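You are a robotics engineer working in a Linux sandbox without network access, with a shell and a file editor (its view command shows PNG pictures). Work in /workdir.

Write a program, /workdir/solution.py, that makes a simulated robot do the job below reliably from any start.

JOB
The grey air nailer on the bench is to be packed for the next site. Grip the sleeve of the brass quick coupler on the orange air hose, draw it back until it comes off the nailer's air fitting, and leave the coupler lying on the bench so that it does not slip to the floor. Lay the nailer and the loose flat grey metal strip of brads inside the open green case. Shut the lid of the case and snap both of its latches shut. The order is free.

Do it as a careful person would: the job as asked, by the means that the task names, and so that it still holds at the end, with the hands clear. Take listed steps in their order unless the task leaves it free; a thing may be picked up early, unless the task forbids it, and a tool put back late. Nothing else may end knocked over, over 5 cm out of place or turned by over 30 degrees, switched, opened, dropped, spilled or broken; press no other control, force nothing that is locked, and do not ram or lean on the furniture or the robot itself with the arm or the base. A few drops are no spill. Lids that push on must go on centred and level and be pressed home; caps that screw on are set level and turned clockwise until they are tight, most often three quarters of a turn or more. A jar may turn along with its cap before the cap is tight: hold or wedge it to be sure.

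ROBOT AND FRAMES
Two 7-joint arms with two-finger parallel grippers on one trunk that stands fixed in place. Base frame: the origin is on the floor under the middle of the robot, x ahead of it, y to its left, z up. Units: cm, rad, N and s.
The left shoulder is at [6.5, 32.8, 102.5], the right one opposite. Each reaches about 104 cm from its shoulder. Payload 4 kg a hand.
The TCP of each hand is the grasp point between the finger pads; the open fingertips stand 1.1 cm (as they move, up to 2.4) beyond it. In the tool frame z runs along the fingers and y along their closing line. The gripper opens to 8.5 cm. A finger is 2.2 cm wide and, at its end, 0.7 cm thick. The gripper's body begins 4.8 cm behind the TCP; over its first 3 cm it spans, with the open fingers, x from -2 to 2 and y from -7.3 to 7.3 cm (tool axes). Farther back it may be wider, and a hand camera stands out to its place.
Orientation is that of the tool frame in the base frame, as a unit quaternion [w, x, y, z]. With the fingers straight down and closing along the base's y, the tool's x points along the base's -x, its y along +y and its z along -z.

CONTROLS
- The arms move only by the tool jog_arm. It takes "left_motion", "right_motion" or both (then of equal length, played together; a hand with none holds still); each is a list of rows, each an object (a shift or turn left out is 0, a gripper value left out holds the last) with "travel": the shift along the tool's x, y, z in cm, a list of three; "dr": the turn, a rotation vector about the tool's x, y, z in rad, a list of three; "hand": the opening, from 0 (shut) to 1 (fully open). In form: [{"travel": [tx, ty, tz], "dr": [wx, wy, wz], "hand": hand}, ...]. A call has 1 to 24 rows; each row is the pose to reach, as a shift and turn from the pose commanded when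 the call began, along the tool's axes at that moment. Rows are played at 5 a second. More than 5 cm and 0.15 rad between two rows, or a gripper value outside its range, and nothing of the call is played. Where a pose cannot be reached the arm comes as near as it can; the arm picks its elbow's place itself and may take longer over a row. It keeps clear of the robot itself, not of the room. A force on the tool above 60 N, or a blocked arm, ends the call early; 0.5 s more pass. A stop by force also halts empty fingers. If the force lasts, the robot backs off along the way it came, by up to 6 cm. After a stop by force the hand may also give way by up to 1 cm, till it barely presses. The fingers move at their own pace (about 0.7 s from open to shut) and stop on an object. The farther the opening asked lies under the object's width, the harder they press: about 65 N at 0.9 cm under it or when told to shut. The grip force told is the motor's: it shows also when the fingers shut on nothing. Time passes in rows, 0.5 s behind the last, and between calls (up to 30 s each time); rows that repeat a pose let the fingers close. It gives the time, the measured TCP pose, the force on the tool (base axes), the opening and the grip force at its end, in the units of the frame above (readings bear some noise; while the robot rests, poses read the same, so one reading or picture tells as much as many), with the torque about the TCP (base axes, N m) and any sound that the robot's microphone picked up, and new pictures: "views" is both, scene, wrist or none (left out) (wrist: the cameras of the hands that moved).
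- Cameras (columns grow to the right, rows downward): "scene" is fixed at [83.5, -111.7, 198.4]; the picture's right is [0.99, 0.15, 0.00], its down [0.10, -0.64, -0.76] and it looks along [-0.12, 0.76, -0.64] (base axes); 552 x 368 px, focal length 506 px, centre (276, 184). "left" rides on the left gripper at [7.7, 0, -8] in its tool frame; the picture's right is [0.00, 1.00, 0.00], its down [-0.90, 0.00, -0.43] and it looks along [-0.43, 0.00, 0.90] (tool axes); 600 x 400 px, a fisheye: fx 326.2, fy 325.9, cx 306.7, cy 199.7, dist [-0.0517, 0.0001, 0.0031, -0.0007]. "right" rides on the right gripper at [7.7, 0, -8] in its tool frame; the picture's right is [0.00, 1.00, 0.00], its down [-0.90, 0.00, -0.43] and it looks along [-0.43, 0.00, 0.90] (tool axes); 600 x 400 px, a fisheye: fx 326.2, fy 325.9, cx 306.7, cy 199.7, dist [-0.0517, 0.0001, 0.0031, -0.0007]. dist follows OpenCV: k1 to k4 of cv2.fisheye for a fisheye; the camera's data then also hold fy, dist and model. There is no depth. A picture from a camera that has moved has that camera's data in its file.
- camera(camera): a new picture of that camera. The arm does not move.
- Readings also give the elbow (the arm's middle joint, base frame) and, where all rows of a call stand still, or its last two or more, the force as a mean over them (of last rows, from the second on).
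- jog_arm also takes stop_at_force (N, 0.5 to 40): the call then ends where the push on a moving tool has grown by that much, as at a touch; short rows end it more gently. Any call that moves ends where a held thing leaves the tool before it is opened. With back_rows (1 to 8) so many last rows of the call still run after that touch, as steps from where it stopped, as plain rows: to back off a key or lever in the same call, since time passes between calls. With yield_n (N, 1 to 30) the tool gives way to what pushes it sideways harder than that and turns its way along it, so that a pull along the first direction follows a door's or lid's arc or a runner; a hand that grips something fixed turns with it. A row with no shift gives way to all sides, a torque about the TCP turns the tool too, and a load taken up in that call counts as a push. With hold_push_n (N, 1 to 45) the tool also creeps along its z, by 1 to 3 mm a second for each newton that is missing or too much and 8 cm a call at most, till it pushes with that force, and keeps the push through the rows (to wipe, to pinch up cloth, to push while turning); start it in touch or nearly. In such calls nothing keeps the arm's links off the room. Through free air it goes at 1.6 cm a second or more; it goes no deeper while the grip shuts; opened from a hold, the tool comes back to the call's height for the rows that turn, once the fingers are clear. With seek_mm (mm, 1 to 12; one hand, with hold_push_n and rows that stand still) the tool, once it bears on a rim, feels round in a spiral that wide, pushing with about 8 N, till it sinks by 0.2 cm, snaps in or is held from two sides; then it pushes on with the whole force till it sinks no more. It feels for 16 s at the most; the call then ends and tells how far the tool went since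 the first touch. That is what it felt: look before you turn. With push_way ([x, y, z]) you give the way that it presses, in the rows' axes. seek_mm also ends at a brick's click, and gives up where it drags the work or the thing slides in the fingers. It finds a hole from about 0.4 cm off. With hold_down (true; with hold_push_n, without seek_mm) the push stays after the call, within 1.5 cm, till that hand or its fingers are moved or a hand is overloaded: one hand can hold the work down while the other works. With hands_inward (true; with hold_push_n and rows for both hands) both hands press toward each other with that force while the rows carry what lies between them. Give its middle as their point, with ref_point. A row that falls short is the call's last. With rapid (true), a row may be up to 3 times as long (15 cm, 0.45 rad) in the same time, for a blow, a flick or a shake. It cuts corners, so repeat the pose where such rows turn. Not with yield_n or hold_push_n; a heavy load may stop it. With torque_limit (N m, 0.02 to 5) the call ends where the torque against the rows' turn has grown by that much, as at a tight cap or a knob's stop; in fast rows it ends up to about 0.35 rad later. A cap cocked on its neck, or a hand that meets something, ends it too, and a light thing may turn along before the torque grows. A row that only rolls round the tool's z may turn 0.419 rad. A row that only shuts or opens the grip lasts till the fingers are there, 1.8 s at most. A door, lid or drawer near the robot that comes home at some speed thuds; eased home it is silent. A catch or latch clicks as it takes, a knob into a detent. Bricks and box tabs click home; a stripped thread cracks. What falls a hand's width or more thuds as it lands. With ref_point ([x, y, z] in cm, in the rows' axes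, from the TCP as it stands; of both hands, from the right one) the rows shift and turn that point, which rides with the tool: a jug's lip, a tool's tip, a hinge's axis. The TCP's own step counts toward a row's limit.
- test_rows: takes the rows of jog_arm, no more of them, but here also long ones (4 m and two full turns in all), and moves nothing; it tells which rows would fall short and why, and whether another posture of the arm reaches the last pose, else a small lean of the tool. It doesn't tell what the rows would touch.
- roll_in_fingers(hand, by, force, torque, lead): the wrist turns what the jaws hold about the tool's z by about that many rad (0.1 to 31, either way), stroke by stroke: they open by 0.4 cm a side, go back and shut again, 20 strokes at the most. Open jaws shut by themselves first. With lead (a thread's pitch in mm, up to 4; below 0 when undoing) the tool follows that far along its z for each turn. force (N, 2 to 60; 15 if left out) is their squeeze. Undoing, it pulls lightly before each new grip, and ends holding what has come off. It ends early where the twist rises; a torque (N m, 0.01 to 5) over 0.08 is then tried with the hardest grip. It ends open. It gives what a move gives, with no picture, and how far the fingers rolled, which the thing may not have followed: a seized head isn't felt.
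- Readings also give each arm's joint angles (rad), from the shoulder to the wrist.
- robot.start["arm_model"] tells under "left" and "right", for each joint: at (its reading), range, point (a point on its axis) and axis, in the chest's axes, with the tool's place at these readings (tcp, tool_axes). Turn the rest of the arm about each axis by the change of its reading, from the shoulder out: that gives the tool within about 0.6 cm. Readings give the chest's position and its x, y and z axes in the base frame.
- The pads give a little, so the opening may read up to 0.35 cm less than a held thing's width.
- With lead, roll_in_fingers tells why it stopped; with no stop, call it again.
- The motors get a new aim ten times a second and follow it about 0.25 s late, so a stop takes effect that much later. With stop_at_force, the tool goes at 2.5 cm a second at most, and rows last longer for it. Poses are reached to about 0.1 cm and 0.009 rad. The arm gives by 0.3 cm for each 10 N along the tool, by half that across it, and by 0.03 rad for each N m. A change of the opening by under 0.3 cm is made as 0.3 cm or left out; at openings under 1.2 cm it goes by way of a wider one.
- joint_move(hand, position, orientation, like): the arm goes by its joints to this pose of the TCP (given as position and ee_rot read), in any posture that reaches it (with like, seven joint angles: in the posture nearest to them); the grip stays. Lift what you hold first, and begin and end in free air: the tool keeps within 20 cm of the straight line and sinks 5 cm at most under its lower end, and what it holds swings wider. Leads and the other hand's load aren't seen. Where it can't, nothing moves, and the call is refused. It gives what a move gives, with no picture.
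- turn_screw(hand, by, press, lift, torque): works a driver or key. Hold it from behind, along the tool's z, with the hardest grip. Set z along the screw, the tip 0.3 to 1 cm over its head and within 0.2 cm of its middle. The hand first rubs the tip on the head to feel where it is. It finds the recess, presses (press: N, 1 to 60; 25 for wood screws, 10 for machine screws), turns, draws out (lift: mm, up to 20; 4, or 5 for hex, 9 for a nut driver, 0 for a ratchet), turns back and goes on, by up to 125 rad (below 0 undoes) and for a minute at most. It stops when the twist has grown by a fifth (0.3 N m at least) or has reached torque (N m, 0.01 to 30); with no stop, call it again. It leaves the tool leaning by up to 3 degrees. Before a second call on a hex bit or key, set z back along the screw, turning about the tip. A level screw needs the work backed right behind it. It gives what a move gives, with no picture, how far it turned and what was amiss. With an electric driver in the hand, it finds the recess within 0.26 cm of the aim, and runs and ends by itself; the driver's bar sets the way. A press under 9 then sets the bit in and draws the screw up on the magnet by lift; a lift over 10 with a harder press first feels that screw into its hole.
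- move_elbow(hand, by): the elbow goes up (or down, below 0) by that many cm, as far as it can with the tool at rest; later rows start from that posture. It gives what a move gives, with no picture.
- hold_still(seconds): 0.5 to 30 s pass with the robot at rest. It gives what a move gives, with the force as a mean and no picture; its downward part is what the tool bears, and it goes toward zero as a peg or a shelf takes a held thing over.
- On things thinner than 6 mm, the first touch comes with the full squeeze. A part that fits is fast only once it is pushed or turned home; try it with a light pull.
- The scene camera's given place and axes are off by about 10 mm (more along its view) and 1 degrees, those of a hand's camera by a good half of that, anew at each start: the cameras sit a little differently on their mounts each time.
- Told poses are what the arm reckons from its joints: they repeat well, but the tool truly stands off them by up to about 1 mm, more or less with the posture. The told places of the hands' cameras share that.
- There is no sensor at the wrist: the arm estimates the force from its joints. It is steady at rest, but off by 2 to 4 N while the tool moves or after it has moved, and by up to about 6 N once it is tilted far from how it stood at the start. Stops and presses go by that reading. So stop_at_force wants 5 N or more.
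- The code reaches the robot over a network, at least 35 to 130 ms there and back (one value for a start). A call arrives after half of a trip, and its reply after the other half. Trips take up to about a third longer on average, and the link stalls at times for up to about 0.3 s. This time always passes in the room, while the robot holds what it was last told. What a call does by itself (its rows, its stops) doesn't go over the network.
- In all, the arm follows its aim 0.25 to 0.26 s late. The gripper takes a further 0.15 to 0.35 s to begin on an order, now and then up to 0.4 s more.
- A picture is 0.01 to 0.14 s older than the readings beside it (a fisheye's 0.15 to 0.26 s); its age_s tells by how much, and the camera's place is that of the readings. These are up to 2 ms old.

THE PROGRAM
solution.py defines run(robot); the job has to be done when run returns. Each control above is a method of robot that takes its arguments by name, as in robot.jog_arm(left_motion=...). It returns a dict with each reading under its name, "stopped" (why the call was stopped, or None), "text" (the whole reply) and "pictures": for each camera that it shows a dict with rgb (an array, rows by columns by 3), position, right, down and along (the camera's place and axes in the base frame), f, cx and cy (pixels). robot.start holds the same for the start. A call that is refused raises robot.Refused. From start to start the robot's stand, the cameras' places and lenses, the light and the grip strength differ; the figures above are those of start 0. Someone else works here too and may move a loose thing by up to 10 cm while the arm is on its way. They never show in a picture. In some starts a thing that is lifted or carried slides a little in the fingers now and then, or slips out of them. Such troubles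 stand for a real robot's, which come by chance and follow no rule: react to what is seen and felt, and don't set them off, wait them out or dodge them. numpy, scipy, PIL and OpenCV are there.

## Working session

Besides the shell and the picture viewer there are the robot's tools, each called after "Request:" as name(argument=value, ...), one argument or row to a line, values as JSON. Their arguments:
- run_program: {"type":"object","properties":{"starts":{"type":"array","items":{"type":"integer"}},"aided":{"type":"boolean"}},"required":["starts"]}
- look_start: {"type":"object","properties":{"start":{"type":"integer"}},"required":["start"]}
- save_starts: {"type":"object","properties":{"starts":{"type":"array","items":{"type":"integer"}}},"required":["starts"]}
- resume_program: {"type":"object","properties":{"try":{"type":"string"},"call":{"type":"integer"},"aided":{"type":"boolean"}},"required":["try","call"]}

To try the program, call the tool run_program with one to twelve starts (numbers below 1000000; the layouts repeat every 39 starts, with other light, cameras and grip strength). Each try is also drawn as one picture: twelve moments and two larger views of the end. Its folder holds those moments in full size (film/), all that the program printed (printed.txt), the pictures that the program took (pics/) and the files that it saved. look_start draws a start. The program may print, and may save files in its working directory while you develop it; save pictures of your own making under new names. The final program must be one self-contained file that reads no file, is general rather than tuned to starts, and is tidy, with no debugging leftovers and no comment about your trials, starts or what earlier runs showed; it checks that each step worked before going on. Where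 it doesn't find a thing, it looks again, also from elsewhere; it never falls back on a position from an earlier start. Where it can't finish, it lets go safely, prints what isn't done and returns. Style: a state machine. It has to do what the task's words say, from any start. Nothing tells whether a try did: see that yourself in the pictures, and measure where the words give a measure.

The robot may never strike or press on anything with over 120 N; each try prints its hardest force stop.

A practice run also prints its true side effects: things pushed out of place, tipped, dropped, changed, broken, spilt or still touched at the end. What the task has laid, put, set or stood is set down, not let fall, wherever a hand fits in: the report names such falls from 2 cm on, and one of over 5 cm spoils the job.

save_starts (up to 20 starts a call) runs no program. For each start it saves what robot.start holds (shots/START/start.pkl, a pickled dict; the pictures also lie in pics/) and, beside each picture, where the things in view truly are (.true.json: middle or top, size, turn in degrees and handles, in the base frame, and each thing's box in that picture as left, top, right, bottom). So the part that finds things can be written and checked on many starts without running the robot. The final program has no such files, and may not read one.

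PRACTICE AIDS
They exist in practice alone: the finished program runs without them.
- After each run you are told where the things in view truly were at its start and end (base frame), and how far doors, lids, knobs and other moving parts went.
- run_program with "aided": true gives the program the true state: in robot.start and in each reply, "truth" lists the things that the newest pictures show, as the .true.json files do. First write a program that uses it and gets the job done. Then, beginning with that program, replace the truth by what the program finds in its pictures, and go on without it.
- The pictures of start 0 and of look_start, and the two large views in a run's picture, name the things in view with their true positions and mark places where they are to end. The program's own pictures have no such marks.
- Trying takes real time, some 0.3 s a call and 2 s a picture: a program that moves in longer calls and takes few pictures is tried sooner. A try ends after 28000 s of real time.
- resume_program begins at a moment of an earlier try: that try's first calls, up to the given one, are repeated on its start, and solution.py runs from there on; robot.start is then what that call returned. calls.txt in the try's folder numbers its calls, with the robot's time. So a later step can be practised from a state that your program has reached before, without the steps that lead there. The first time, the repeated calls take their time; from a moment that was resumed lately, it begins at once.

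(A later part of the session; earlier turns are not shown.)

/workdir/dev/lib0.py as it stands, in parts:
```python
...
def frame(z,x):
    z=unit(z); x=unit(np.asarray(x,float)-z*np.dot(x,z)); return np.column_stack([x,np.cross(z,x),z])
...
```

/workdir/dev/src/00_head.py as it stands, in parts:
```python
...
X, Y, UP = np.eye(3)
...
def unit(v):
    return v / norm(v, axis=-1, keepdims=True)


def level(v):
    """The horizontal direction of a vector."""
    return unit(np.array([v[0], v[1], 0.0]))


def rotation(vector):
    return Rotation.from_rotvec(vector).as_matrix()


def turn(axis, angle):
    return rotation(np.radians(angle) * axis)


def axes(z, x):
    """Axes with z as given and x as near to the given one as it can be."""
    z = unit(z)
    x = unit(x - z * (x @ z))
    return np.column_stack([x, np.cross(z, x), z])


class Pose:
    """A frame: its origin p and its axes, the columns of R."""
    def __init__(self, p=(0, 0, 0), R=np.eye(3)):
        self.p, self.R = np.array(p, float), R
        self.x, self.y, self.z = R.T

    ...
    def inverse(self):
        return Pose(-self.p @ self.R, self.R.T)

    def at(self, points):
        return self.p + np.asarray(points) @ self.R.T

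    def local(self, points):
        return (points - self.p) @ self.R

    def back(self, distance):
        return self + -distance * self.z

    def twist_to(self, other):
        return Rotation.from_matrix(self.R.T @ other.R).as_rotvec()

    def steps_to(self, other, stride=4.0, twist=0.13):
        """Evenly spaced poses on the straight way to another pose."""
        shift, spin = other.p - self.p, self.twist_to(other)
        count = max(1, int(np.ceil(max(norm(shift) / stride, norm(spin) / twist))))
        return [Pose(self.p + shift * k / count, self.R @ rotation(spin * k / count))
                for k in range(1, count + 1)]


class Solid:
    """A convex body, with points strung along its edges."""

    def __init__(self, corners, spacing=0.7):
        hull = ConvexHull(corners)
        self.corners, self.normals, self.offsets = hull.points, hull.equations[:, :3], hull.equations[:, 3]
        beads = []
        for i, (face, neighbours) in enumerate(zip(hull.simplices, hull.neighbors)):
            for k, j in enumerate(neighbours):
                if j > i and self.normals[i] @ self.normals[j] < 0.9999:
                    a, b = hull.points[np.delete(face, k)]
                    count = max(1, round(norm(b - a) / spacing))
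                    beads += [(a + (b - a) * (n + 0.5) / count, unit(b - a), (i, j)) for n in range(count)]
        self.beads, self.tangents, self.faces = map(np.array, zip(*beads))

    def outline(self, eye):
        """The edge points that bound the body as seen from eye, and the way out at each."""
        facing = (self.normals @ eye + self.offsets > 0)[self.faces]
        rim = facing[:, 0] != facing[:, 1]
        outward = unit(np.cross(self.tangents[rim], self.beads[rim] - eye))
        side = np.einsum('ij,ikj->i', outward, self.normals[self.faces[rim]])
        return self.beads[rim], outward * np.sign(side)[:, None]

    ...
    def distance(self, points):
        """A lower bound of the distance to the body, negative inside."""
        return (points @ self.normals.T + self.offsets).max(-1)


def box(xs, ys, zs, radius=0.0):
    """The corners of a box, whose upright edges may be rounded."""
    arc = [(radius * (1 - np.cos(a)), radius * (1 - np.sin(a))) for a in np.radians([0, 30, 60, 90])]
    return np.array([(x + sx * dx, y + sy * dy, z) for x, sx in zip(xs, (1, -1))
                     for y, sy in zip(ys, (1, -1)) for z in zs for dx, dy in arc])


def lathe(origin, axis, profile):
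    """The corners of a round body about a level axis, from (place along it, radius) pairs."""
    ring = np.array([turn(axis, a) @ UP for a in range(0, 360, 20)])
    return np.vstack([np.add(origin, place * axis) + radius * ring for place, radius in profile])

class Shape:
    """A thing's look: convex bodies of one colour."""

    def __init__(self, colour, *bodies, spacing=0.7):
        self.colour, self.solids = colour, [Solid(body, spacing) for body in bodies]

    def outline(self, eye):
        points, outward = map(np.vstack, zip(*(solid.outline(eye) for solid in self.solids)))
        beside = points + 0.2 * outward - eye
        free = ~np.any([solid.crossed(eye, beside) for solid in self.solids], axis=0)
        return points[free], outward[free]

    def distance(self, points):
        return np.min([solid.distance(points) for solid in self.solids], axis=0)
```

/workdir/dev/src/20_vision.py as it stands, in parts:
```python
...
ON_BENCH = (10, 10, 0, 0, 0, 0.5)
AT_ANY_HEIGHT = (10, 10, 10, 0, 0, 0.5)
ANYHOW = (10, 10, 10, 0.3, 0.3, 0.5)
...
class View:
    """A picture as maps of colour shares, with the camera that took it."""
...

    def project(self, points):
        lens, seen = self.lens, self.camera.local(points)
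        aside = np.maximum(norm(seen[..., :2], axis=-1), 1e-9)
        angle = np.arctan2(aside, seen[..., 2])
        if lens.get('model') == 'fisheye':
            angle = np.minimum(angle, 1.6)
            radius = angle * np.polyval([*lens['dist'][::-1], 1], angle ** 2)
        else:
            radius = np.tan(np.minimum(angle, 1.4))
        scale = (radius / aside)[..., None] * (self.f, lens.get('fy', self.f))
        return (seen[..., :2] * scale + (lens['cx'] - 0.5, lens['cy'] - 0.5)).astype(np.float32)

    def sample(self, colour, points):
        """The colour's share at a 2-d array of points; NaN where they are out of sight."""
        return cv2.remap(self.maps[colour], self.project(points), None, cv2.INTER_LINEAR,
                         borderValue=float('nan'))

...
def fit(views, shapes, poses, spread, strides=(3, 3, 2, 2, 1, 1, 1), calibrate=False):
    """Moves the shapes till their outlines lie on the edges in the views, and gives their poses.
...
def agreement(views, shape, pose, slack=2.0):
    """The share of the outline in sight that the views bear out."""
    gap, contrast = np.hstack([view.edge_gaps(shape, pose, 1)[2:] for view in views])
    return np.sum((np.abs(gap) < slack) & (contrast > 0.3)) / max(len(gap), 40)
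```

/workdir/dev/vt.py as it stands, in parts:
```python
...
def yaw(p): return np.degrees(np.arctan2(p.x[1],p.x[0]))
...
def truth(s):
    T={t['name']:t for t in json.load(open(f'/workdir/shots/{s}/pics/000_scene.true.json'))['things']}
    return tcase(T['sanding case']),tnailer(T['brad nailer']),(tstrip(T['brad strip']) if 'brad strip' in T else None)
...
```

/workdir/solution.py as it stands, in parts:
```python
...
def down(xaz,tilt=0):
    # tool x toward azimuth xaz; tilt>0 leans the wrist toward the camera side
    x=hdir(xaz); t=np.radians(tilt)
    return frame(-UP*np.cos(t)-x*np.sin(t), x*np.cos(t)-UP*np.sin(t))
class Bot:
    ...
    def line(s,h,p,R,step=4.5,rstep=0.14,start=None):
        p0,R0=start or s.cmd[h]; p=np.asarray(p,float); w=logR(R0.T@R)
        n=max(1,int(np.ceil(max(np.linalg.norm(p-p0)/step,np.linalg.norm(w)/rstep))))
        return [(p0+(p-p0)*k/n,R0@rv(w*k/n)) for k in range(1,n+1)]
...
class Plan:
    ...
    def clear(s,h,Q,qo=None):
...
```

View /workdir/view/m.png

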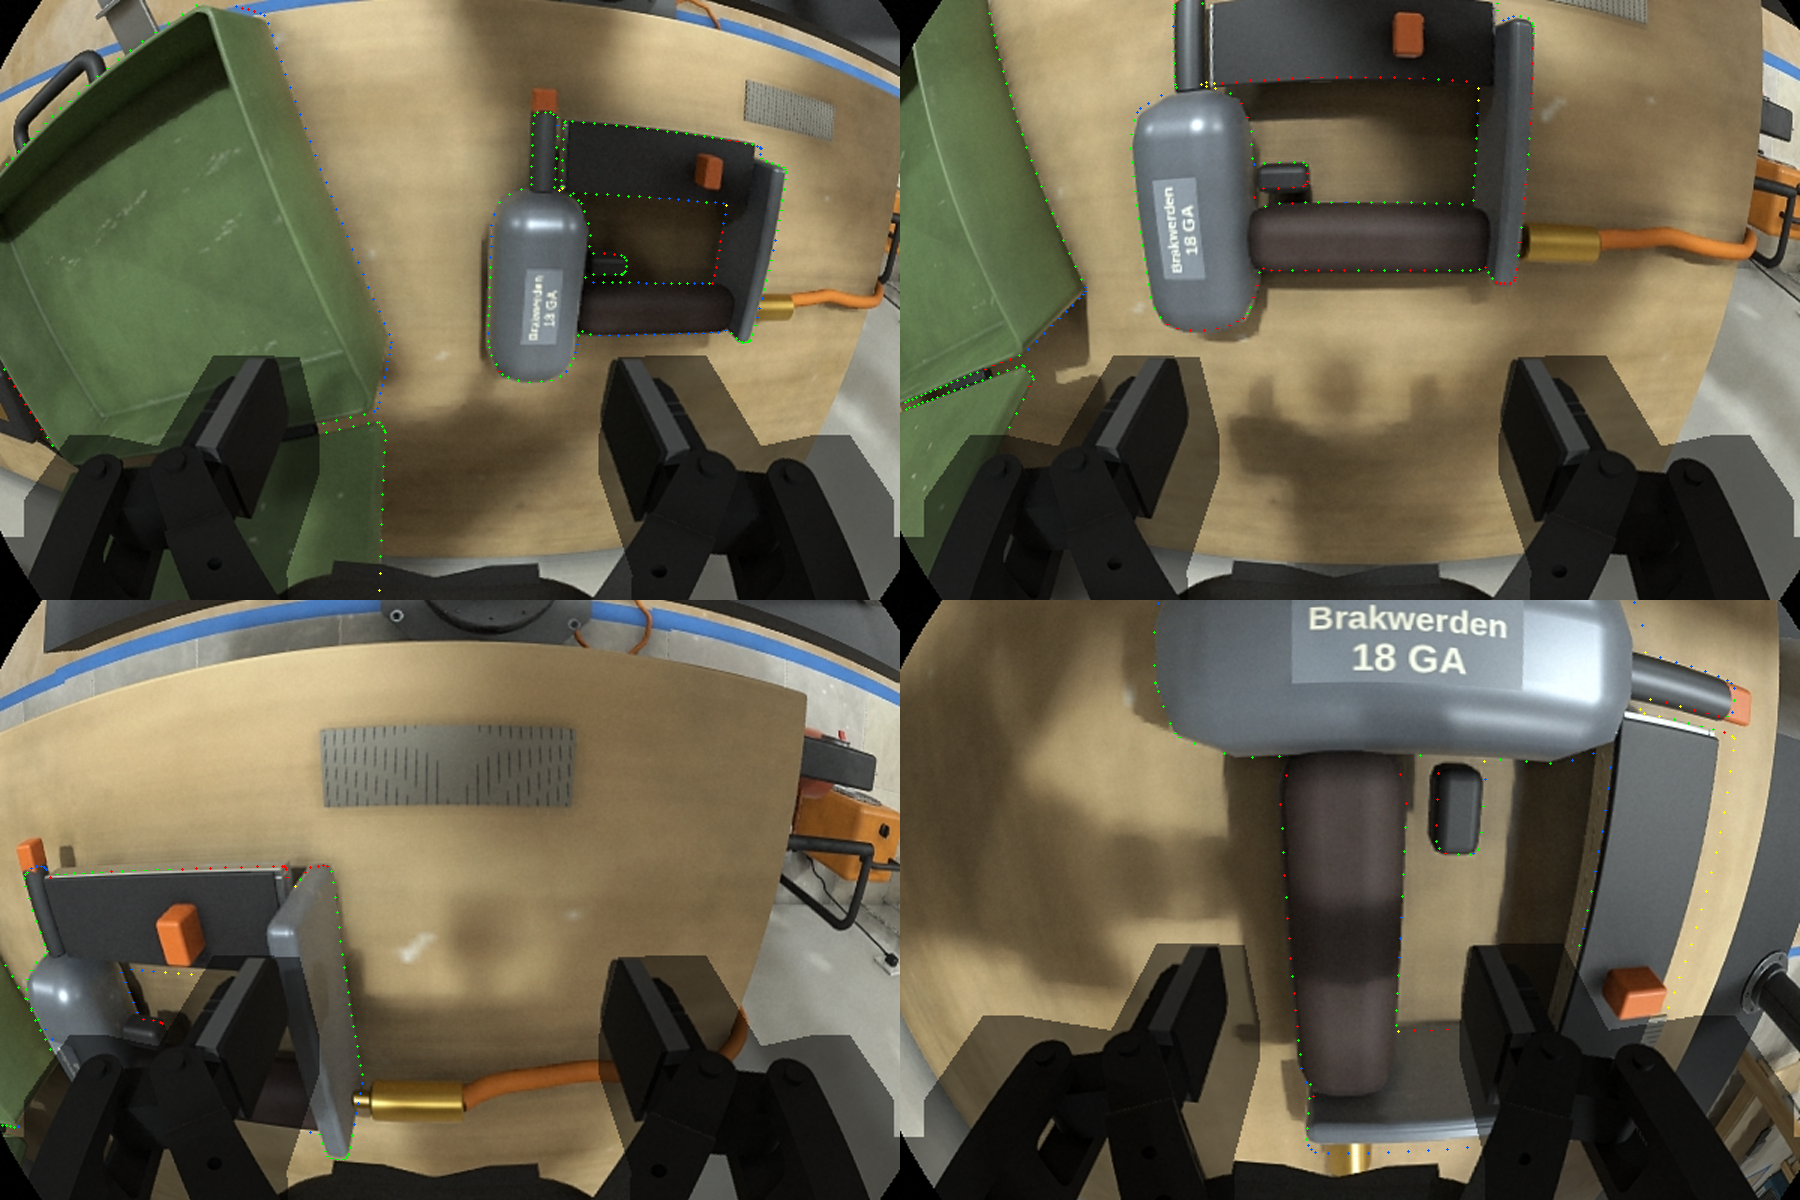

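```bash
cd /workdir; python3 - <<'EOF'
s=open('dev/src/00_head.py').read()
a=s.index("def box(xs"); b=s.index("class Shape:")
s=s[:a]+'''def box(xs, ys, zs, radius=0.0):
    """A box between these limits, with its edges rounded."""
    limits = np.sort([xs, ys, zs], axis=1)
    middle, half = limits.mean(1), np.diff(limits)[:, 0] / 2
    bulges = unit(np.array(list(itertools.product((0, 1), repeat=3))[1:]))
    signs = np.array(list(itertools.product((-1, 1), repeat=3)))
    return middle + (signs[:, None] * (half - radius + radius * bulges)).reshape(-1, 3)


'''+s[b:]
s=s.replace('''    def __init__(self, colour, *bodies, spacing=0.7):
        self.colour, self.solids = colour, [Solid(body, spacing) for body in bodies]
''','''    def __init__(self, colour, grain, *bodies):
        self.colour, self.grain = colour, grain
        self.solids = [Solid(body, grain / 2) for body in bodies]
        self.corners = np.vstack(bodies)
''').replace('''"""A thing's look: convex bodies of one colour."""''','''"""A thing's look: convex bodies of one colour. grain is the step in which it is searched for."""''')
s=s.replace("def __init__(self, corners, spacing=0.7):","def __init__(self, corners, spacing):").replace("self.corners, self.normals, self.offsets = hull.points, hull.equations[:, :3], hull.equations[:, 3]","self.normals, self.offsets = hull.equations[:, :3], hull.equations[:, 3]")
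open('dev/src/00_head.py','w').write(s)
EOF
cat > dev/src/10_models.py <<'EOF'
# ---------------------------------------------------------------- the things

# The case: origin on the bench under the middle of the hinge, x along the hinge, y to the back.
CASE_SIDES, CASE_ENDS, CASE_FLOOR, CASE_RIM = (-18.0, 18.0), (-26.4, -0.2), 0.4, 8.55
CASE_MIDDLE = np.array([0, np.mean(CASE_ENDS), 0])
LID_OPEN, LID_TOP, HINGE_HEIGHT = 100.0, 9.75, 8.6
LATCH_PIVOTS = {'left latch': (-10.8, -27.0, 5.5), 'right latch': (10.8, -27.0, 5.5)}


def lid_frame(angle):
    return Pose(HINGE_HEIGHT * UP, turn(X, -angle))


def case_shape(lid_angle):
    return Shape('green', 2.5, box(CASE_SIDES, CASE_ENDS, (0, CASE_RIM), 0.5),
                 lid_frame(lid_angle).at(box(CASE_SIDES, CASE_ENDS, (0, LID_TOP - HINGE_HEIGHT), 0.3)))


OPEN_CASE, SHUT_CASE = case_shape(LID_OPEN), case_shape(0)

# The nailer: origin in the middle of the handle, x to the air fitting, y to the nose.
NAILER = Shape('grey', 1.2,
               box((-13, -7), (-4.9, 8.1), (-3, 3), 2.2),
               box((-7.2, 5.4), (-1.75, 1.75), (-1.8, 1.8), 1.2),
               box((5, 6.1), (-1.5, 11.5), (-3, 3), 0.4),
               box((-8.8, 4.9), (8.2, 12.3), (-0.5, 1.1), 0.15),
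               box((-10.65, -9.35), (8.1, 12.9), (-0.65, 0.65), 0.4),
               box((-6.9, -4.1), (2.7, 3.9), (-0.6, 0.6), 0.3))
NAILER_MIDDLE, NAILER_AXIS_HEIGHT, HANDLE_WIDTH = np.array([-2.9, 4.6, 0]), 3.0, 3.6

# The coupler's sleeve: origin in its middle, x to the hose.
SLEEVE_ON_NAILER, SLEEVE_WIDTH = Pose((9.5, 0, 0)), 2.2
SLEEVE = Shape('brass', 0.7, box((-2.25, 2.25), (-1.1, 1.1), (-1.1, 1.1), 0.5))

# The strip: origin under its middle, x along it.
STRIP_LENGTH, STRIP_WIDTH = 10.0, 3.2
STRIP = Shape('grey', 0.9, box(np.multiply(STRIP_LENGTH, (-0.5, 0.5)), np.multiply(STRIP_WIDTH, (-0.5, 0.5)), (0, 0.18)))

# The hand, in the tool's frame. The balls (x, y, z, radius) cover its body first, then its fingers.
WIDEST, FINGER_HALF_WIDTH, FINGER_THICKNESS = 8.5, 1.1, 0.7
HAND_BALLS = np.array([(0, 0, -24, 5), (0, 0, -18, 5), (0, 0, -12, 4.5), (6, 0, -16, 4.5), (7.7, 0, -9, 2.8),
                       (0, 4.5, -5, 3), (0, -4.5, -5, 3), (0, 4.6, 0, 1.5), (0, -4.6, 0, 1.5)])


def finger_reach(opening):
    """How far the fingertips stand beyond the TCP."""
    return float(np.interp(opening, (3, 4, 6, WIDEST), (2.4, 2.27, 1.9, 1.1)))


EOF
cat > dev/src/25_seek.py <<'EOF'
def best_fit(views, shape, guesses, spread):
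    """The best of the fits that begin at these poses, with its agreement."""
    poses = [fit(views, [shape], [guess], spread)[0] for guess in guesses]
    return max(((pose, agreement(views, shape, pose)) for pose in poses), key=lambda found: found[1])


def seek(views, shape, centre, radius, spread=ON_BENCH):
    """Tries the shape at every place and heading on the level around centre."""
    span = np.arange(-radius, radius + shape.grain, shape.grain)
    places = centre + np.array([(x, y, 0) for x in span for y in span if np.hypot(x, y) <= radius])
    guesses = []
    for heading in range(0, 360, 10):
        R, contrast = turn(UP, heading), 0
        for view in views:
            points, outward = shape.outline(Pose(centre, R).local(view.camera.p))
            few = np.linspace(0, len(points) - 1, 40).astype(int)
            inner, outer = (view.sample(shape.colour, places[:, None] + (points + side * outward)[few] @ R.T)
                            for side in (-shape.grain, shape.grain))
            contrast = contrast + np.nan_to_num(inner - outer).mean(1)
        guesses.append((contrast.max(), Pose(places[np.argmax(contrast)], R)))
    guesses.sort(key=lambda guess: -guess[0])
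    return best_fit(views, shape, [pose for _, pose in guesses[:8]], spread)


EOF
cat > dev/t3.py <<'EOF'
exec(open('/workdir/dev/vt.py').read())
for s in range(0,40):
    C,N,S=truth(s); v=view(f'shots/{s}/pics/000_scene.png'); t=time.time()
    c,a=seek([v],OPEN_CASE,np.array([50,0,90.]),80,AT_ANY_HEIGHT); t1=time.time()
    n,b=seek([v],NAILER,c.at(CASE_MIDDLE)+3*UP,60); t2=time.time()
    print(s,'case',c.p-C.p,'%.1f %.2f'%(yaw(c)-yaw(C),a),'nailer',n.p-N.p,'%.1f %.2f'%((yaw(n)-yaw(N)+180)%360-180,b),'t %.1f %.1f'%(t1-t,t2-t1),'f',v.f)
EOF
python3 dev/t3.py
```

```text
0 case [ 2.73 -0.81 -2.12] -0.7 0.78 nailer [ 2.24 -0.8  -2.12] 0.5 0.98 t 0.9 2.1 f 505.5
1 case [ 1.46 -0.62  0.58] -1.3 0.73 nailer [1.94 0.3  0.58] -0.0 0.93 t 0.8 2.2 f 505.5
2 case [-0.86 -2.3  -1.5 ] -0.5 0.94 nailer [-1.47 -2.41 -1.5 ] 0.3 0.90 t 0.8 2.1 f 505.5
3 case [ 0.67 -0.52 -1.07] -0.2 0.77 nailer [ 0.11 -0.26 -1.07] 1.0 0.83 t 0.8 2.3 f 353.3
4 case [-0.35 -0.71 -0.2 ] 0.7 0.92 nailer [-1.19 -0.63 -0.2 ] 0.9 0.86 t 0.8 2.4 f 505.5
5 case [ 0.89  0.11 -2.33] 1.1 0.78 nailer [ 0.15 -0.03 -2.33] 0.4 0.86 t 0.9 2.4 f 343.4
6 case [-1.71  0.09 -1.7 ] -0.5 0.74 nailer [-2.04  0.3  -1.7 ] 0.2 0.83 t 0.9 2.3 f 334.6
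7 case [-0.32  2.67 -2.07] -0.2 0.86 nailer [-1.47  3.41 -2.07] 1.7 0.90 t 0.9 2.4 f 505.5
8 case [ 1.1   0.14 -2.08] -1.3 0.95 nailer [ 0.88  0.97 -2.08] -1.0 0.86 t 0.9 2.3 f 505.5
9 case [ 0.28  0.2  -0.28] -1.8 0.91 nailer [-0.58  1.17 -0.28] -0.2 0.95 t 0.9 2.1 f 482.9
10 case [ 1.49 -0.76 -1.25] 0.2 0.78 nailer [ 0.98 -0.61 -1.25] -0.6 0.82 t 0.7 2.1 f 505.5
11 case [ 0.61  0.27 -0.4 ] 0.4 0.77 nailer [-0.22  0.4  -0.4 ] 0.4 0.88 t 0.8 2.2 f 344.5
12 case [-0.23  2.26 -0.63] 1.0 0.88 nailer [-1.27  2.31 -0.63] 0.9 0.90 t 0.9 2.4 f 360.4
13 case [0.44 0.89 1.34] 0.1 0.77 nailer [-0.02  1.37  1.34] -0.0 0.82 t 0.9 2.4 f 505.5
14 case [-0.83 -1.16 -0.17] -0.5 0.87 nailer [-1.36 -1.01 -0.17] 0.2 0.91 t 0.9 2.5 f 414.1
15 case [-0.62 -1.16  0.86] 0.1 0.74 nailer [-0.65 -1.25  0.86] -0.3 0.79 t 0.8 2.4 f 505.5
16 case [-0.11 -0.69 -3.67] 1.4 0.93 nailer [-0.62 -1.67 -3.67] 1.4 0.90 t 0.9 2.3 f 505.5
17 case [ 0.3   0.76 -4.31] 0.1 0.57 nailer [-0.21  1.61 -4.31] -0.3 0.83 t 0.9 2.5 f 505.5
18 case [ 1.62  0.25 -0.4 ] 0.4 0.79 nailer [ 1.37  0.38 -0.4 ] 0.1 0.88 t 0.9 2.4 f 368.0
19 case [-1.67 -1.23 -1.97] 0.1 0.90 nailer [-2.44 -0.75 -1.97] 0.4 0.80 t 0.8 2.4 f 505.5
20 case [ 1.22  3.54 -0.28] -0.4 0.95 nailer [ 0.45  3.99 -0.28] 1.1 0.95 t 0.8 2.4 f 459.7
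21 case [ 2.4  -1.35  0.06] 1.4 0.77 nailer [ 1.44 -1.59  0.06] 0.9 0.81 t 0.9 2.3 f 505.5
22 case [ 0.3   4.12 -2.04] 0.4 0.95 nailer [-0.26  4.42 -2.04] 0.3 0.93 t 0.8 2.4 f 505.5
23 case [ 1.18  1.16 -1.64] -0.7 0.91 nailer [ 0.94  1.89 -1.64] 0.7 0.86 t 0.8 2.4 f 482.9
24 case [-0.73  3.27 -0.45] 0.0 0.79 nailer [-1.62  3.89 -0.45] 1.2 0.92 t 0.9 2.4 f 505.5
25 case [ 3.16 -2.55 -1.93] -0.9 0.55 nailer [ 3.12 -0.99 -1.93] -0.8 0.72 t 0.8 2.4 f 505.5
26 case [-1.57  0.33 -2.09] 0.2 0.84 nailer [-2.6   0.43 -2.09] 0.3 0.82 t 0.8 2.4 f 345.6
27 case [ 1.2   2.99 -0.99] -1.2 0.84 nailer [ 0.78  4.15 -0.99] -0.5 0.91 t 0.8 2.3 f 399.9
28 case [-0.7  -0.39 -1.65] 0.0 0.99 nailer [-1.58 -0.37 -1.65] 0.1 0.93 t 0.9 2.4 f 391.9
29 case [-0.53 -1.48 -0.4 ] 0.0 0.82 nailer [-1.29 -1.49 -0.4 ] 0.3 0.86 t 0.9 2.4 f 387.7
30 case [-1.23 -1.51 -0.74] -1.4 0.94 nailer [-1.88 -1.01 -0.74] 0.1 0.91 t 0.8 2.3 f 428.4
31 case [3.3  0.28 0.62] -1.3 0.96 nailer [3.25 1.34 0.62] -0.2 0.94 t 0.9 2.3 f 452.0
32 case [ 0.3   1.9  -0.97] 0.4 0.79 nailer [-0.21  2.51 -0.97] 0.2 0.90 t 0.8 2.3 f 359.0
33 case [-1.29  0.72 -0.55] 0.4 0.74 nailer [-2.18  0.8  -0.55] 1.2 0.79 t 0.8 2.3 f 459.7
34 case [-1.46 -0.38 -2.32] 0.7 0.90 nailer [-2.7  -1.12 -2.32] 0.9 0.87 t 0.8 2.4 f 399.1
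35 case [ 1.42  1.57 -0.92] 0.1 0.93 nailer [ 0.79  2.   -0.92] 0.5 0.94 t 0.8 2.2 f 447.8
36 case [-2.02  0.96 -2.97] -0.1 0.93 nailer [-3.35  1.4  -2.97] -0.1 0.82 t 0.8 2.2 f 384.5
37 case [-0.16  2.89 -2.88] 0.6 1.00 nailer [-1.27  2.94 -2.88] 0.7 0.88 t 0.8 2.3 f 505.5
38 case [-0.42 -0.28 -2.09] -0.5 0.88 nailer [-1.08 -0.25 -2.09] 0.7 0.92 t 0.8 2.2 f 458.7
39 case [2.02 0.45 0.11] 1.3 0.87 nailer [ 1.57 -0.38  0.11] 1.2 0.95 t 0.8 2.0 f 505.5
```

```bash
cd /workdir; cat > dev/src/30_arm.py <<'EOF'
# ---------------------------------------------------------------- moving

class Setback(Exception):
    """A step did not go as planned."""


def check(condition, complaint):
    if not condition:
        raise Setback(complaint)


class Link:
    """The way to the robot. It keeps the newest readings and the sounds heard."""

    def __init__(self, robot):
        self.robot, self.readings, self.sounds = robot, dict(robot.start), []

    def call(self, control, **arguments):
        try:
            reply = getattr(self.robot, control)(**arguments)
        except self.robot.Refused as refusal:
            raise Setback(f'{control} was refused: {refusal}') from None
        self.readings.update(reply)
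        self.sounds += [line for line in reply['text'].splitlines() if line.startswith('heard')]
        return reply

    def heard(self, sound):
        return any(sound in line for line in self.sounds)


class Arm:
    """One arm: its readings, its kinematics and its plain moves."""

    RADII = np.concatenate([[5.5] * 5, [5.0] * 5, HAND_BALLS[:, 3]])

    def __init__(self, link, name):
        self.link, self.name = link, name
        start = link.robot.start
        model = start['arm_model'][name]
        chest = Pose(start['chest position'], np.transpose(start['chest axes']))
        self.rest, (self.low, self.high) = np.array(model['at']), np.transpose(model['range'])
        self.points, self.axes = chest.at(model['point']), unit(np.array(model['axis'])) @ chest.R.T
        self.tool = chest @ Pose(model['tcp'], axes(np.array(model['tool_axes'][2]), np.array(model['tool_axes'][0])))
        self.shoulder, elbow, wrist = self.points[1::2]
        self.span, self.hand_length = norm(elbow - self.shoulder) + norm(wrist - elbow), norm(self.tool.p - wrist)

    def reading(self, name):
        return np.array(self.link.readings[f'{self.name}_{name}'], float)

    @property
    def pose(self):
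        return Pose(self.reading('position'), Rotation.from_quat(np.roll(self.reading('ee_rot'), -1)).as_matrix())

    @property
    def joints(self):
        return self.reading('joint angles')

    @property
    def force(self):
        return self.reading('force')

    @property
    def opening(self):
        return float(self.reading('width'))

    def holds(self, width):
        return abs(self.opening - width) < 0.15 * width and self.reading('gripper_force') > 4

    def chain(self, postures):
        """For rows of joint angles: the TCP, the tool's axes, and a point and the axis of each joint."""
        postures = np.atleast_2d(postures)
        R, shift, points, pivots = np.tile(np.eye(3), (len(postures), 1, 1)), 0, [], []
        for point, axis, change in zip(self.points, self.axes, (postures - self.rest).T):
            points.append(R @ point + shift)
            pivots.append(R @ axis)
            R = R @ rotation(np.outer(change, axis))
            shift = points[-1] - R @ point
        return R @ self.tool.p + shift, R @ self.tool.R, np.stack(points, 1), np.stack(pivots, 1)

    def solve(self, postures, pose, rounds):
        """Draws each posture toward the pose. Gives the postures and how far they still miss."""
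        lever = 20.0
        for remaining in range(rounds, -1, -1):
            tcp, R, points, pivots = self.chain(postures)
            miss = np.hstack([(pose.p - tcp) / lever, Rotation.from_matrix(pose.R @ R.transpose(0, 2, 1)).as_rotvec()])
            size = norm(miss, axis=1)
            if remaining:
                gain = np.concatenate([np.cross(pivots, tcp[:, None] - points) / lever, pivots], axis=2)
                step = miss * (0.6 / np.maximum(size, 0.6))[:, None]
                step = gain @ np.linalg.solve(gain.transpose(0, 2, 1) @ gain + 0.002 * np.eye(6), step[..., None])
                postures = np.clip(postures + step[..., 0], self.low, self.high)
        return postures, size

    def balls(self, postures):
        """The middles of the balls that cover the upper arm, the forearm and the hand."""
        tcp, R, points, _ = self.chain(postures)
        share = np.linspace(0.2, 1, 5)[:, None]
        limbs = [points[:, None, j] + share * (points[:, None, j + 2] - points[:, None, j]) for j in (1, 3)]
        return np.concatenate(limbs + [tcp[:, None] + HAND_BALLS[:, :3] @ R.transpose(0, 2, 1)], axis=1)

    def jog(self, rows, **options):
        return self.link.call('jog_arm', **{f'{self.name}_motion': rows}, **options)['stopped']

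    def move(self, *waypoints, stride=4.0, opening=None, touch=None):
        """Goes straight from waypoint to waypoint. With touch (N), tells whether it met something."""
        ahead = list(waypoints)
        while ahead:
            start = last = self.pose
            rows = []
            while ahead and len(rows) < 20:
                last, *rest = last.steps_to(ahead[0], stride)
                rows.append({'travel': start.local(last.p).tolist(), 'dr': start.twist_to(last).tolist()})
                if not rest:
                    ahead.pop(0)
            if opening is not None:
                rows[0]['hand'] = opening / WIDEST
            stopped = self.jog(rows, **({'stop_at_force': touch} if touch else {}))
            if stopped and touch and 'as much as was asked' in stopped:
                return True
            check(not stopped, stopped)
            check(norm(self.pose.p - last.p) < 2.5, f'the {self.name} hand fell short')
        return False

    def shift(self, by, **options):
        return self.move(self.pose + by, **options)

    def grip(self, opening):
        self.jog([{'hand': opening / WIDEST}] * 2)

    def lower(self, height, slack=0.8):
        """Goes down till it touches. Tells whether that was at about this height of the TCP."""
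        goal = self.pose + (height - slack - self.pose.p[2]) * UP
        for force in (6, 9):
            if not self.move(goal, touch=force):
                return False
            if self.pose.p[2] < height + slack:
                return True
        return False

    def swing(self, posture):
        """Goes to a posture on the straight way in joint angles, in legs that bulge little."""
        start = self.joints
        for legs in range(1, 12):
            way = np.linspace(start, posture, 8 * legs + 1)
            tcp, R = self.chain(way)[:2]
            arcs = [tcp[8 * k:8 * k + 9] for k in range(legs)]
            if all(norm(arc - np.linspace(arc[0], arc[-1], 9), axis=1).max() < 12
                   and arc[:, 2].min() > min(arc[0, 2], arc[-1, 2]) - 3 for arc in arcs):
                break
        for k in range(8, len(way), 8):
            stopped = self.link.call('joint_move', hand=self.name, position=tcp[k].tolist(), like=way[k].tolist(),
                                     orientation=np.roll(Rotation.from_matrix(R[k]).as_quat(), 1).tolist())['stopped']
            check(not stopped, stopped)


class Planner:
    """Picks postures and routes that keep an arm clear of the bench, the case and the robot."""

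    CLUTTER_HEIGHT = 7.0
    CASE_BLOCK = Solid(box(CASE_SIDES, (-33.5, 0), (0, 12)), 99)
    LID_BLOCK = Solid(lid_frame(LID_OPEN).at(box(CASE_SIDES, (-29, 0), (0, 1.5))), 99)
    UNSEEN_BACK = Solid([(x, y, z) for x, y in ((-15, 10), (90, 10), (90, 99), (-130, 99), (-130, 45))
                         for z in (0, 150)], 99)

    def __init__(self, arms):
        self.arms, self.case, self.lid_open = arms, None, True
        self.dice = np.random.default_rng(0)

    def clearance(self, arm, postures, lid_open):
        """How much room each of the arm's balls has in each posture."""
        other, = (a for a in self.arms if a is not arm)
        balls = arm.balls(postures)
        by_case = self.case.local(balls)
        blocks = [self.CASE_BLOCK, self.UNSEEN_BACK] + [self.LID_BLOCK] * lid_open
        room = np.min([by_case[..., 2] - self.CLUTTER_HEIGHT, norm(balls[..., :2] + (3, 0), axis=-1) - 5,
                       (norm(balls[:, :, None] - other.balls(other.joints)[0], axis=-1) - Arm.RADII).min(-1),
                       *(block.distance(by_case) for block in blocks)], axis=0)
        from_mount = np.abs(balls[:, 8:] - (arm.shoulder - 10 * UP)) - (5, 5, 17)
        room[:, 8:] = np.minimum(room[:, 8:], from_mount.max(-1))
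        return room - Arm.RADII

    def rate(self, arm, path, lid_open):
        """The cost of the best posture from which to follow the path, and that posture."""
        if any(norm(pose.back(arm.hand_length).p - arm.shoulder) > arm.span - 0.8 for pose in path):
            return np.inf, None
        seeds = self.dice.uniform(arm.low, arm.high, (48, 7)) * (0.45, 0.8, 0.45, 0, 0.45, 0, 0.9)
        seeds = np.vstack([arm.joints, seeds + (0, 0, 0, 1.4, 0, 1.2, 0)])
        first, miss = arm.solve(seeds, path[0], 30)
        first = postures = first[(miss < 0.003) & (first[:, 5] > 0)]
        if not len(first):
            return np.inf, None
        worst = np.zeros((4, len(first)))
        for pose in [path[0]] + [pose for a, b in zip(path, path[1:]) for pose in a.steps_to(b, 6, 0.2)]:
            before, (postures, miss) = postures, arm.solve(postures, pose, 3)
            margin = np.minimum(postures - arm.low, arm.high - postures).min(1)
            room = self.clearance(arm, postures, lid_open)[:, :12].min(1)
            worst = np.maximum(worst, [300 * miss, 20 * (0.5 - margin), np.maximum(0.6 * (10 - room), 4 * (3 - room)),
                                       5 * (np.abs(postures - before).max(1) - 0.4)])
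        cost = worst.sum(0) + 0.2 * np.abs(first - arm.joints).sum(1) + np.abs(first) @ (0.25, 0, 0.5, 0, 0, 0, 0)
        return cost.min(), first[np.argmin(cost)]

    def route(self, arm, goal):
        """Postures that lead to the goal with room to spare."""
        start = arm.joints
        need = np.minimum(self.clearance(arm, [start, goal], self.lid_open).min(0) - 0.7, 5)
        tries = np.linspace(start, goal, 5)[self.dice.integers(1, 4, 400)]
        tries += self.dice.normal(size=tries.shape) * np.linspace(0.1, 0.9, len(tries))[:, None]
        for stops in [[goal]] + [[via, goal] for via in np.clip(tries, arm.low + 0.05, arm.high - 0.05)]:
            way = np.vstack([np.linspace(a, b, 25) for a, b in zip([start] + stops, stops)])
            if (self.clearance(arm, way, self.lid_open) > need).all():
                return stops
        raise Setback(f'the {arm.name} arm has no free route')

    def begin(self, arm, options, moves_lid=False):
        """Takes the arm to the start of the cheapest of these (penalty, path, tag), and gives its tag."""
        least, choice = 30.0, None
        for penalty, path, tag in sorted(options, key=lambda option: option[0]):
            if penalty < least:
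                cost, posture = self.rate(arm, path, self.lid_open and not moves_lid)
                if cost + penalty < least:
                    least, choice = cost + penalty, (posture, tag)
        check(choice, f'that is out of the {arm.name} arm\'s reach')
        for posture in self.route(arm, choice[0]):
            arm.swing(posture)
        return choice[1]


EOF
cat > dev/src/40_job.py <<'EOF'
# ---------------------------------------------------------------- the hand's poses at the things

def leaning(lean, camera_side=1):
    """Fingers down and closing along y; the wrist leans toward x by this angle."""
    return turn(Y, lean) @ axes(-UP, camera_side * X)


def heading(direction):
    """Level axes whose x points this way."""
    return axes(UP, direction)


def at_tab(angle, skew, dip):
    """In the case's frame: the fingers on both sides of the lid's tab, with the lid at this angle."""
    R = turn(UP, -skew) @ turn(X, -dip) @ axes(Y, np.sign(skew) * X)
    return (lid_frame(angle) @ Pose((0, -26.6, 0.6), R)).back(finger_reach(TAB_CAGE))


def under_latch(pivot, elevation, skew, radius=5.3):
    """In the case's frame: the upper edge of the shut fingertips on an arc about a latch's pivot."""
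    edge = Pose(pivot + turn(X, -elevation) @ (-radius * Y), turn(UP, 90 - skew) @ leaning(-55))
    return edge.back(finger_reach(0)) + -FINGER_HALF_WIDTH * edge.x


def over_latch(pivot, lean, camera_side):
    """In the case's frame: one fingertip on the lid, the other one before the raised latch."""
    tips = Pose((pivot[0], pivot[1] - 2.7 + LATCH_PINCH / 2, LID_TOP), leaning(lean, camera_side))
    return tips.back(finger_reach(LATCH_PINCH)) + FINGER_HALF_WIDTH * abs(tips.x[2]) * UP


TAB_CAGE, LATCH_PINCH = 4.3, 4.6


# ---------------------------------------------------------------- the job

class Job:
    """The state machine. Each state is a method that returns the next one."""

    VISITS = 8

    def __init__(self, robot):
        self.link = Link(robot)
        self.left, self.right = Arm(self.link, 'left'), Arm(self.link, 'right')
        self.planner = Planner((self.left, self.right))
        self.mounts = {'scene': Pose(), 'left': Pose(), 'right': Pose()}
        self.nailer = self.strip = self.sleeve = self.edge = None
        self.plan = None
        self.to_do = ['coupler', 'nailer', 'strip', 'lid', *LATCH_PIVOTS]

    def run(self):
        retry = {self.uncouple: self.grip_nailer, self.stow_nailer: self.grip_nailer,
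                 self.stow_strip: self.slide_strip, self.snap_latch: self.raise_latch}
        state, visits = self.survey, {}
        while state:
            visits[state] = visits.get(state, 0) + 1
            if visits[state] > self.VISITS:
                break
            try:
                state = state()
            except Setback as setback:
                print(f'{state.__name__}: {setback}')
                self.let_go()
                state = retry.get(state, state)
        self.withdraw()
        print(f'not done: {", ".join(self.to_do)}' if self.to_do else 'the nailer is packed')

    def done(self, part):
        if part in self.to_do:
            self.to_do.remove(part)

    # ---- where things are

    @property
    def case(self):
        return self.planner.case

    @property
    def bench(self):
        return self.case.p[2]

    def in_case(self, shape, pose):
        corners = self.case.local(pose.at(shape.corners))
        return (np.all(np.abs(corners - CASE_MIDDLE)[:, :2] < (CASE_SIDES[1], -CASE_MIDDLE[1]))
                and corners[:, 2].max() < CASE_RIM - 0.5)

    def view(self, camera):
        self.link.call('hold_still', seconds=0.5)
        picture = self.link.call('camera', camera=camera)['pictures'][camera]
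        if camera == 'scene':
            return View(picture, self.mounts[camera])
        arm = getattr(self, camera)
        return View(picture, self.mounts[camera], arm.pose, arm.opening)

    def look(self, spot, distance, rolls=(0, 45, -45, 90, -90), lean=0):
        """Points the right hand at a spot, and gives its camera's view."""
        away = heading(spot - self.right.shoulder)
        options = []
        for more, roll in itertools.product((0, 12, 24, 36), rolls):
            pose = Pose(spot, away @ leaning(-lean - more) @ turn(UP, roll)).back(distance)
            options.append((more / 6, [pose], None))
        self.planner.begin(self.right, options)
        if self.right.opening < WIDEST - 0.5:
            self.right.grip(WIDEST)
        return self.view('right')

    @staticmethod
    def track(views, shape, guess, need, spread=ON_BENCH):
        """The thing's pose at or near the guess, or None."""
        pose, score = best_fit(views, shape, [guess], spread)
        if score < max(need, 0.75):
            pose, score = max((pose, score), seek(views, shape, guess.p, 14, spread), key=lambda found: found[1])
        return pose if score >= need else None

    def search(self, shape, height, last, need):
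        """Looks for a thing where it was last, then where the scene camera sees it, then around the case."""
        spots = [self.case.at((x, y, height)) for x in (-35, 0, -58, 35) for y in (-18, 2) if x or y < 0]
        spots = [None] + spots if last is None else [last.p, None] + spots
        for spot in spots:
            if spot is None:
                spot = seek([self.view('scene')], shape, self.case.at(CASE_MIDDLE) + height * UP, 70)[0].p
            try:
                view = self.look(spot, 20)
            except Setback:
                continue
            spot = np.array([*spot[:2], self.bench + height])
            pose, score = seek([view], shape, spot, 24)
            if score >= need:
                return pose
        raise Setback('it is nowhere to be seen')

    def find_case(self, views):
        shape = OPEN_CASE if self.planner.lid_open else SHUT_CASE
        case = self.track(views, shape, self.case, 0.45)
        check(case, 'the case does not look as it should')
        self.planner.case = case

    # ---- resting and letting go

    def park(self, arm):
        side = np.sign(arm.shoulder[1])
        place = arm.shoulder + (20, 16 * side, 24)
        if norm(arm.pose.p - place) > 3:
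            self.planner.begin(arm, [(0, [Pose(place, turn(UP, 40 * side + roll) @ leaning(0))], None)
                                     for roll in (0, 60, -60)])

    def let_go(self):
        """Sets down what the hands hold, and draws them back."""
        for arm in (self.left, self.right):
            try:
                if self.case and arm.pose.p[2] < self.bench + 20:
                    if arm.opening > 1 and arm.reading('gripper_force') > 4:
                        arm.shift((self.bench - arm.pose.p[2]) * UP, touch=7)
                        arm.grip(min(arm.opening + 2, WIDEST))
                    arm.move(arm.pose.back(4), touch=25)
                    arm.shift(8 * UP, touch=25)
            except Setback as setback:
                print(f'letting go: {setback}')

    def withdraw(self):
        for arm in (self.left, self.right):
            try:
                if self.case:
                    self.park(arm)
            except Setback as setback:
                print(f'withdrawing: {setback}')

    # ---- states

    def survey(self):
        """Finds the case, the nailer and the bench's height, and how the cameras sit on their mounts."""
        self.mounts = dict.fromkeys(self.mounts, Pose())
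        scene = self.view('scene')
        ahead = (self.left.shoulder + self.right.shoulder) / 2 + (45, 0, -12)
        case, score = seek([scene], OPEN_CASE, ahead, 80, AT_ANY_HEIGHT)
        if score < 0.45:
            self.right.shift(np.array([-4, -6, 3]))
            raise Setback('the case is not in sight')
        self.planner.case = case
        nailer, score = seek([scene], NAILER, case.at(CASE_MIDDLE) + NAILER_AXIS_HEIGHT * UP, 60)
        self.park(self.left)
        if score < 0.55:
            nailer = self.search(NAILER, NAILER_AXIS_HEIGHT, None, 0.5)
        inside, beside = case.at(CASE_MIDDLE + 5 * UP), nailer.at(NAILER_MIDDLE)
        views = [self.look(inside, 28, (-50,), 25), self.look(inside, 24, (60,), 35),
                 self.look((inside + beside) / 2, 26, (0,), 25),
                 self.look(beside, 17, (-70,)), self.look(beside, 17, (70,))]
        case = seek(views, OPEN_CASE, case.p, 6, AT_ANY_HEIGHT)[0]
        nailer = seek(views[2:], NAILER, nailer.p + (case.p - self.case.p), 13, AT_ANY_HEIGHT)[0]
        things = [OPEN_CASE, NAILER]
        case, nailer = fit(views, things, [case, nailer], AT_ANY_HEIGHT, (3, 3, 2, 2, 2) + (1,) * 5, calibrate=True)
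        check(agreement(views, OPEN_CASE, case) > 0.55 and agreement(views[2:], NAILER, nailer) > 0.55,
              'the views do not agree')
        fit([scene], things, [case, nailer], np.zeros(6), (3, 3, 3, 2, 2, 1, 1, 1), calibrate=True)
        self.mounts.update(right=views[0].mount, scene=scene.mount)
        self.planner.case, self.nailer = case, nailer
        strip, score = seek(views[2:], STRIP, nailer.p - NAILER_AXIS_HEIGHT * UP, 30)
        self.strip = strip if score > 0.6 else None
        return self.grip_nailer

    def nailer_way(self, nailer, berth):
        """The nailer's poses from where it is to over its berth: low beside the case, high only over the rim."""
        def posed(middle, R):
            return Pose(middle - R @ NAILER_MIDDLE, R)
        start, goal = self.case.inverse() @ nailer, berth.at(NAILER_MIDDLE)
        middle, low, high = start.at(NAILER_MIDDLE), NAILER_AXIS_HEIGHT + 3.5, NAILER_AXIS_HEIGHT + CASE_RIM + 2.5
        if abs(middle[0]) < 28:
            way = [start + max(high - middle[2], 1) * UP]
            pivot = np.array([middle[0], goal[1] - 4, high])
        else:
            way = [start + max(low - middle[2], 0) * UP]
            pivot = np.array([35 * np.sign(middle[0]), -8, low])
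        way += [posed(pivot, pose.R) for pose in [start] + Pose(R=start.R).steps_to(Pose(R=berth.R))]
        way.append(posed(np.array([np.clip(pivot[0], -32, 32), goal[1], high]), berth.R))
        return [self.case @ pose for pose in way]

    def grip_nailer(self):
        """Takes the nailer by its handle, in a grip that also reaches a berth in the case."""
        if self.nailer is None:
            self.nailer = self.search(NAILER, NAILER_AXIS_HEIGHT, self.plan and self.right.pose, 0.55)
        if self.in_case(NAILER, self.nailer) and 'coupler' not in self.to_do:
            self.done('nailer')
            return self.find_edge
        options = []
        for (lean, side), angle, x in itertools.product(((0, -1), (-18, 1), (-28, 1)), (0, 90, 180, 270), (3.5, -4)):
            grip = Pose((-1.5, 0, 0), leaning(lean, side)).back(0.3)
            R = turn(UP, angle)
            berth = Pose(CASE_MIDDLE + (x, 0, CASE_FLOOR + NAILER_AXIS_HEIGHT) - R @ NAILER_MIDDLE, R)
            way = [self.nailer, *self.nailer_way(self.nailer, berth), self.case @ berth + 11 * UP, self.case @ berth]
            path = [(self.nailer @ grip).back(13)] + [pose @ grip for pose in way]
            options.append((abs(lean) / 15 + 6 * (x < 0), path, (grip, berth)))
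        grip, berth = self.planner.begin(self.right, options)
        self.right.grip(6.2)
        expected, self.nailer = self.nailer, self.track([self.view('right')], NAILER, self.nailer, 0.5)
        check(self.nailer, 'the nailer is gone')
        if norm(self.nailer.p - expected.p) > 3 or norm(self.nailer.twist_to(expected)) > 0.2:
            return self.grip_nailer
        expected, self.nailer = self.nailer, None
        self.right.move((expected @ grip).back(6.5))
        check(not self.right.move(expected @ grip, touch=10), 'the fingers met something beside the handle')
        nailer, score = best_fit([self.view('right')], NAILER, [expected], ON_BENCH)
        check(score > 0.3 and norm(nailer.p - expected.p) < 1, 'the nailer has moved')
        self.right.grip(0)
        check(self.right.holds(HANDLE_WIDTH), 'the fingers missed the handle')
        self.plan = self.right.pose.inverse() @ expected, berth
        return self.uncouple if 'coupler' in self.to_do else self.stow_nailer

    def uncouple(self):
        """While the right hand holds the nailer, the left one draws the sleeve back and lays it down."""
        left, sleeve = self.left, self.right.pose @ self.plan[0] @ SLEEVE_ON_NAILER
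        grips = [sleeve @ Pose((0.3, 0, 0), leaning(lean)).back(0.9) for lean in (25, 15)]
        grip = self.planner.begin(left, [(k, [pose.back(12), pose, pose + 7 * sleeve.x], pose)
                                         for k, pose in enumerate(grips)])
        left.move(grip.back(5), opening=5)
        check(not left.move(grip, touch=10), 'the fingers met something beside the sleeve')
        left.grip(0)
        check(left.holds(SLEEVE_WIDTH), 'the fingers missed the sleeve')
        self.link.sounds.clear()
        slack = left.force @ sleeve.x
        for pull in (3, 1, 1, 1, 1):
            left.shift(pull * sleeve.x, stride=0.5)
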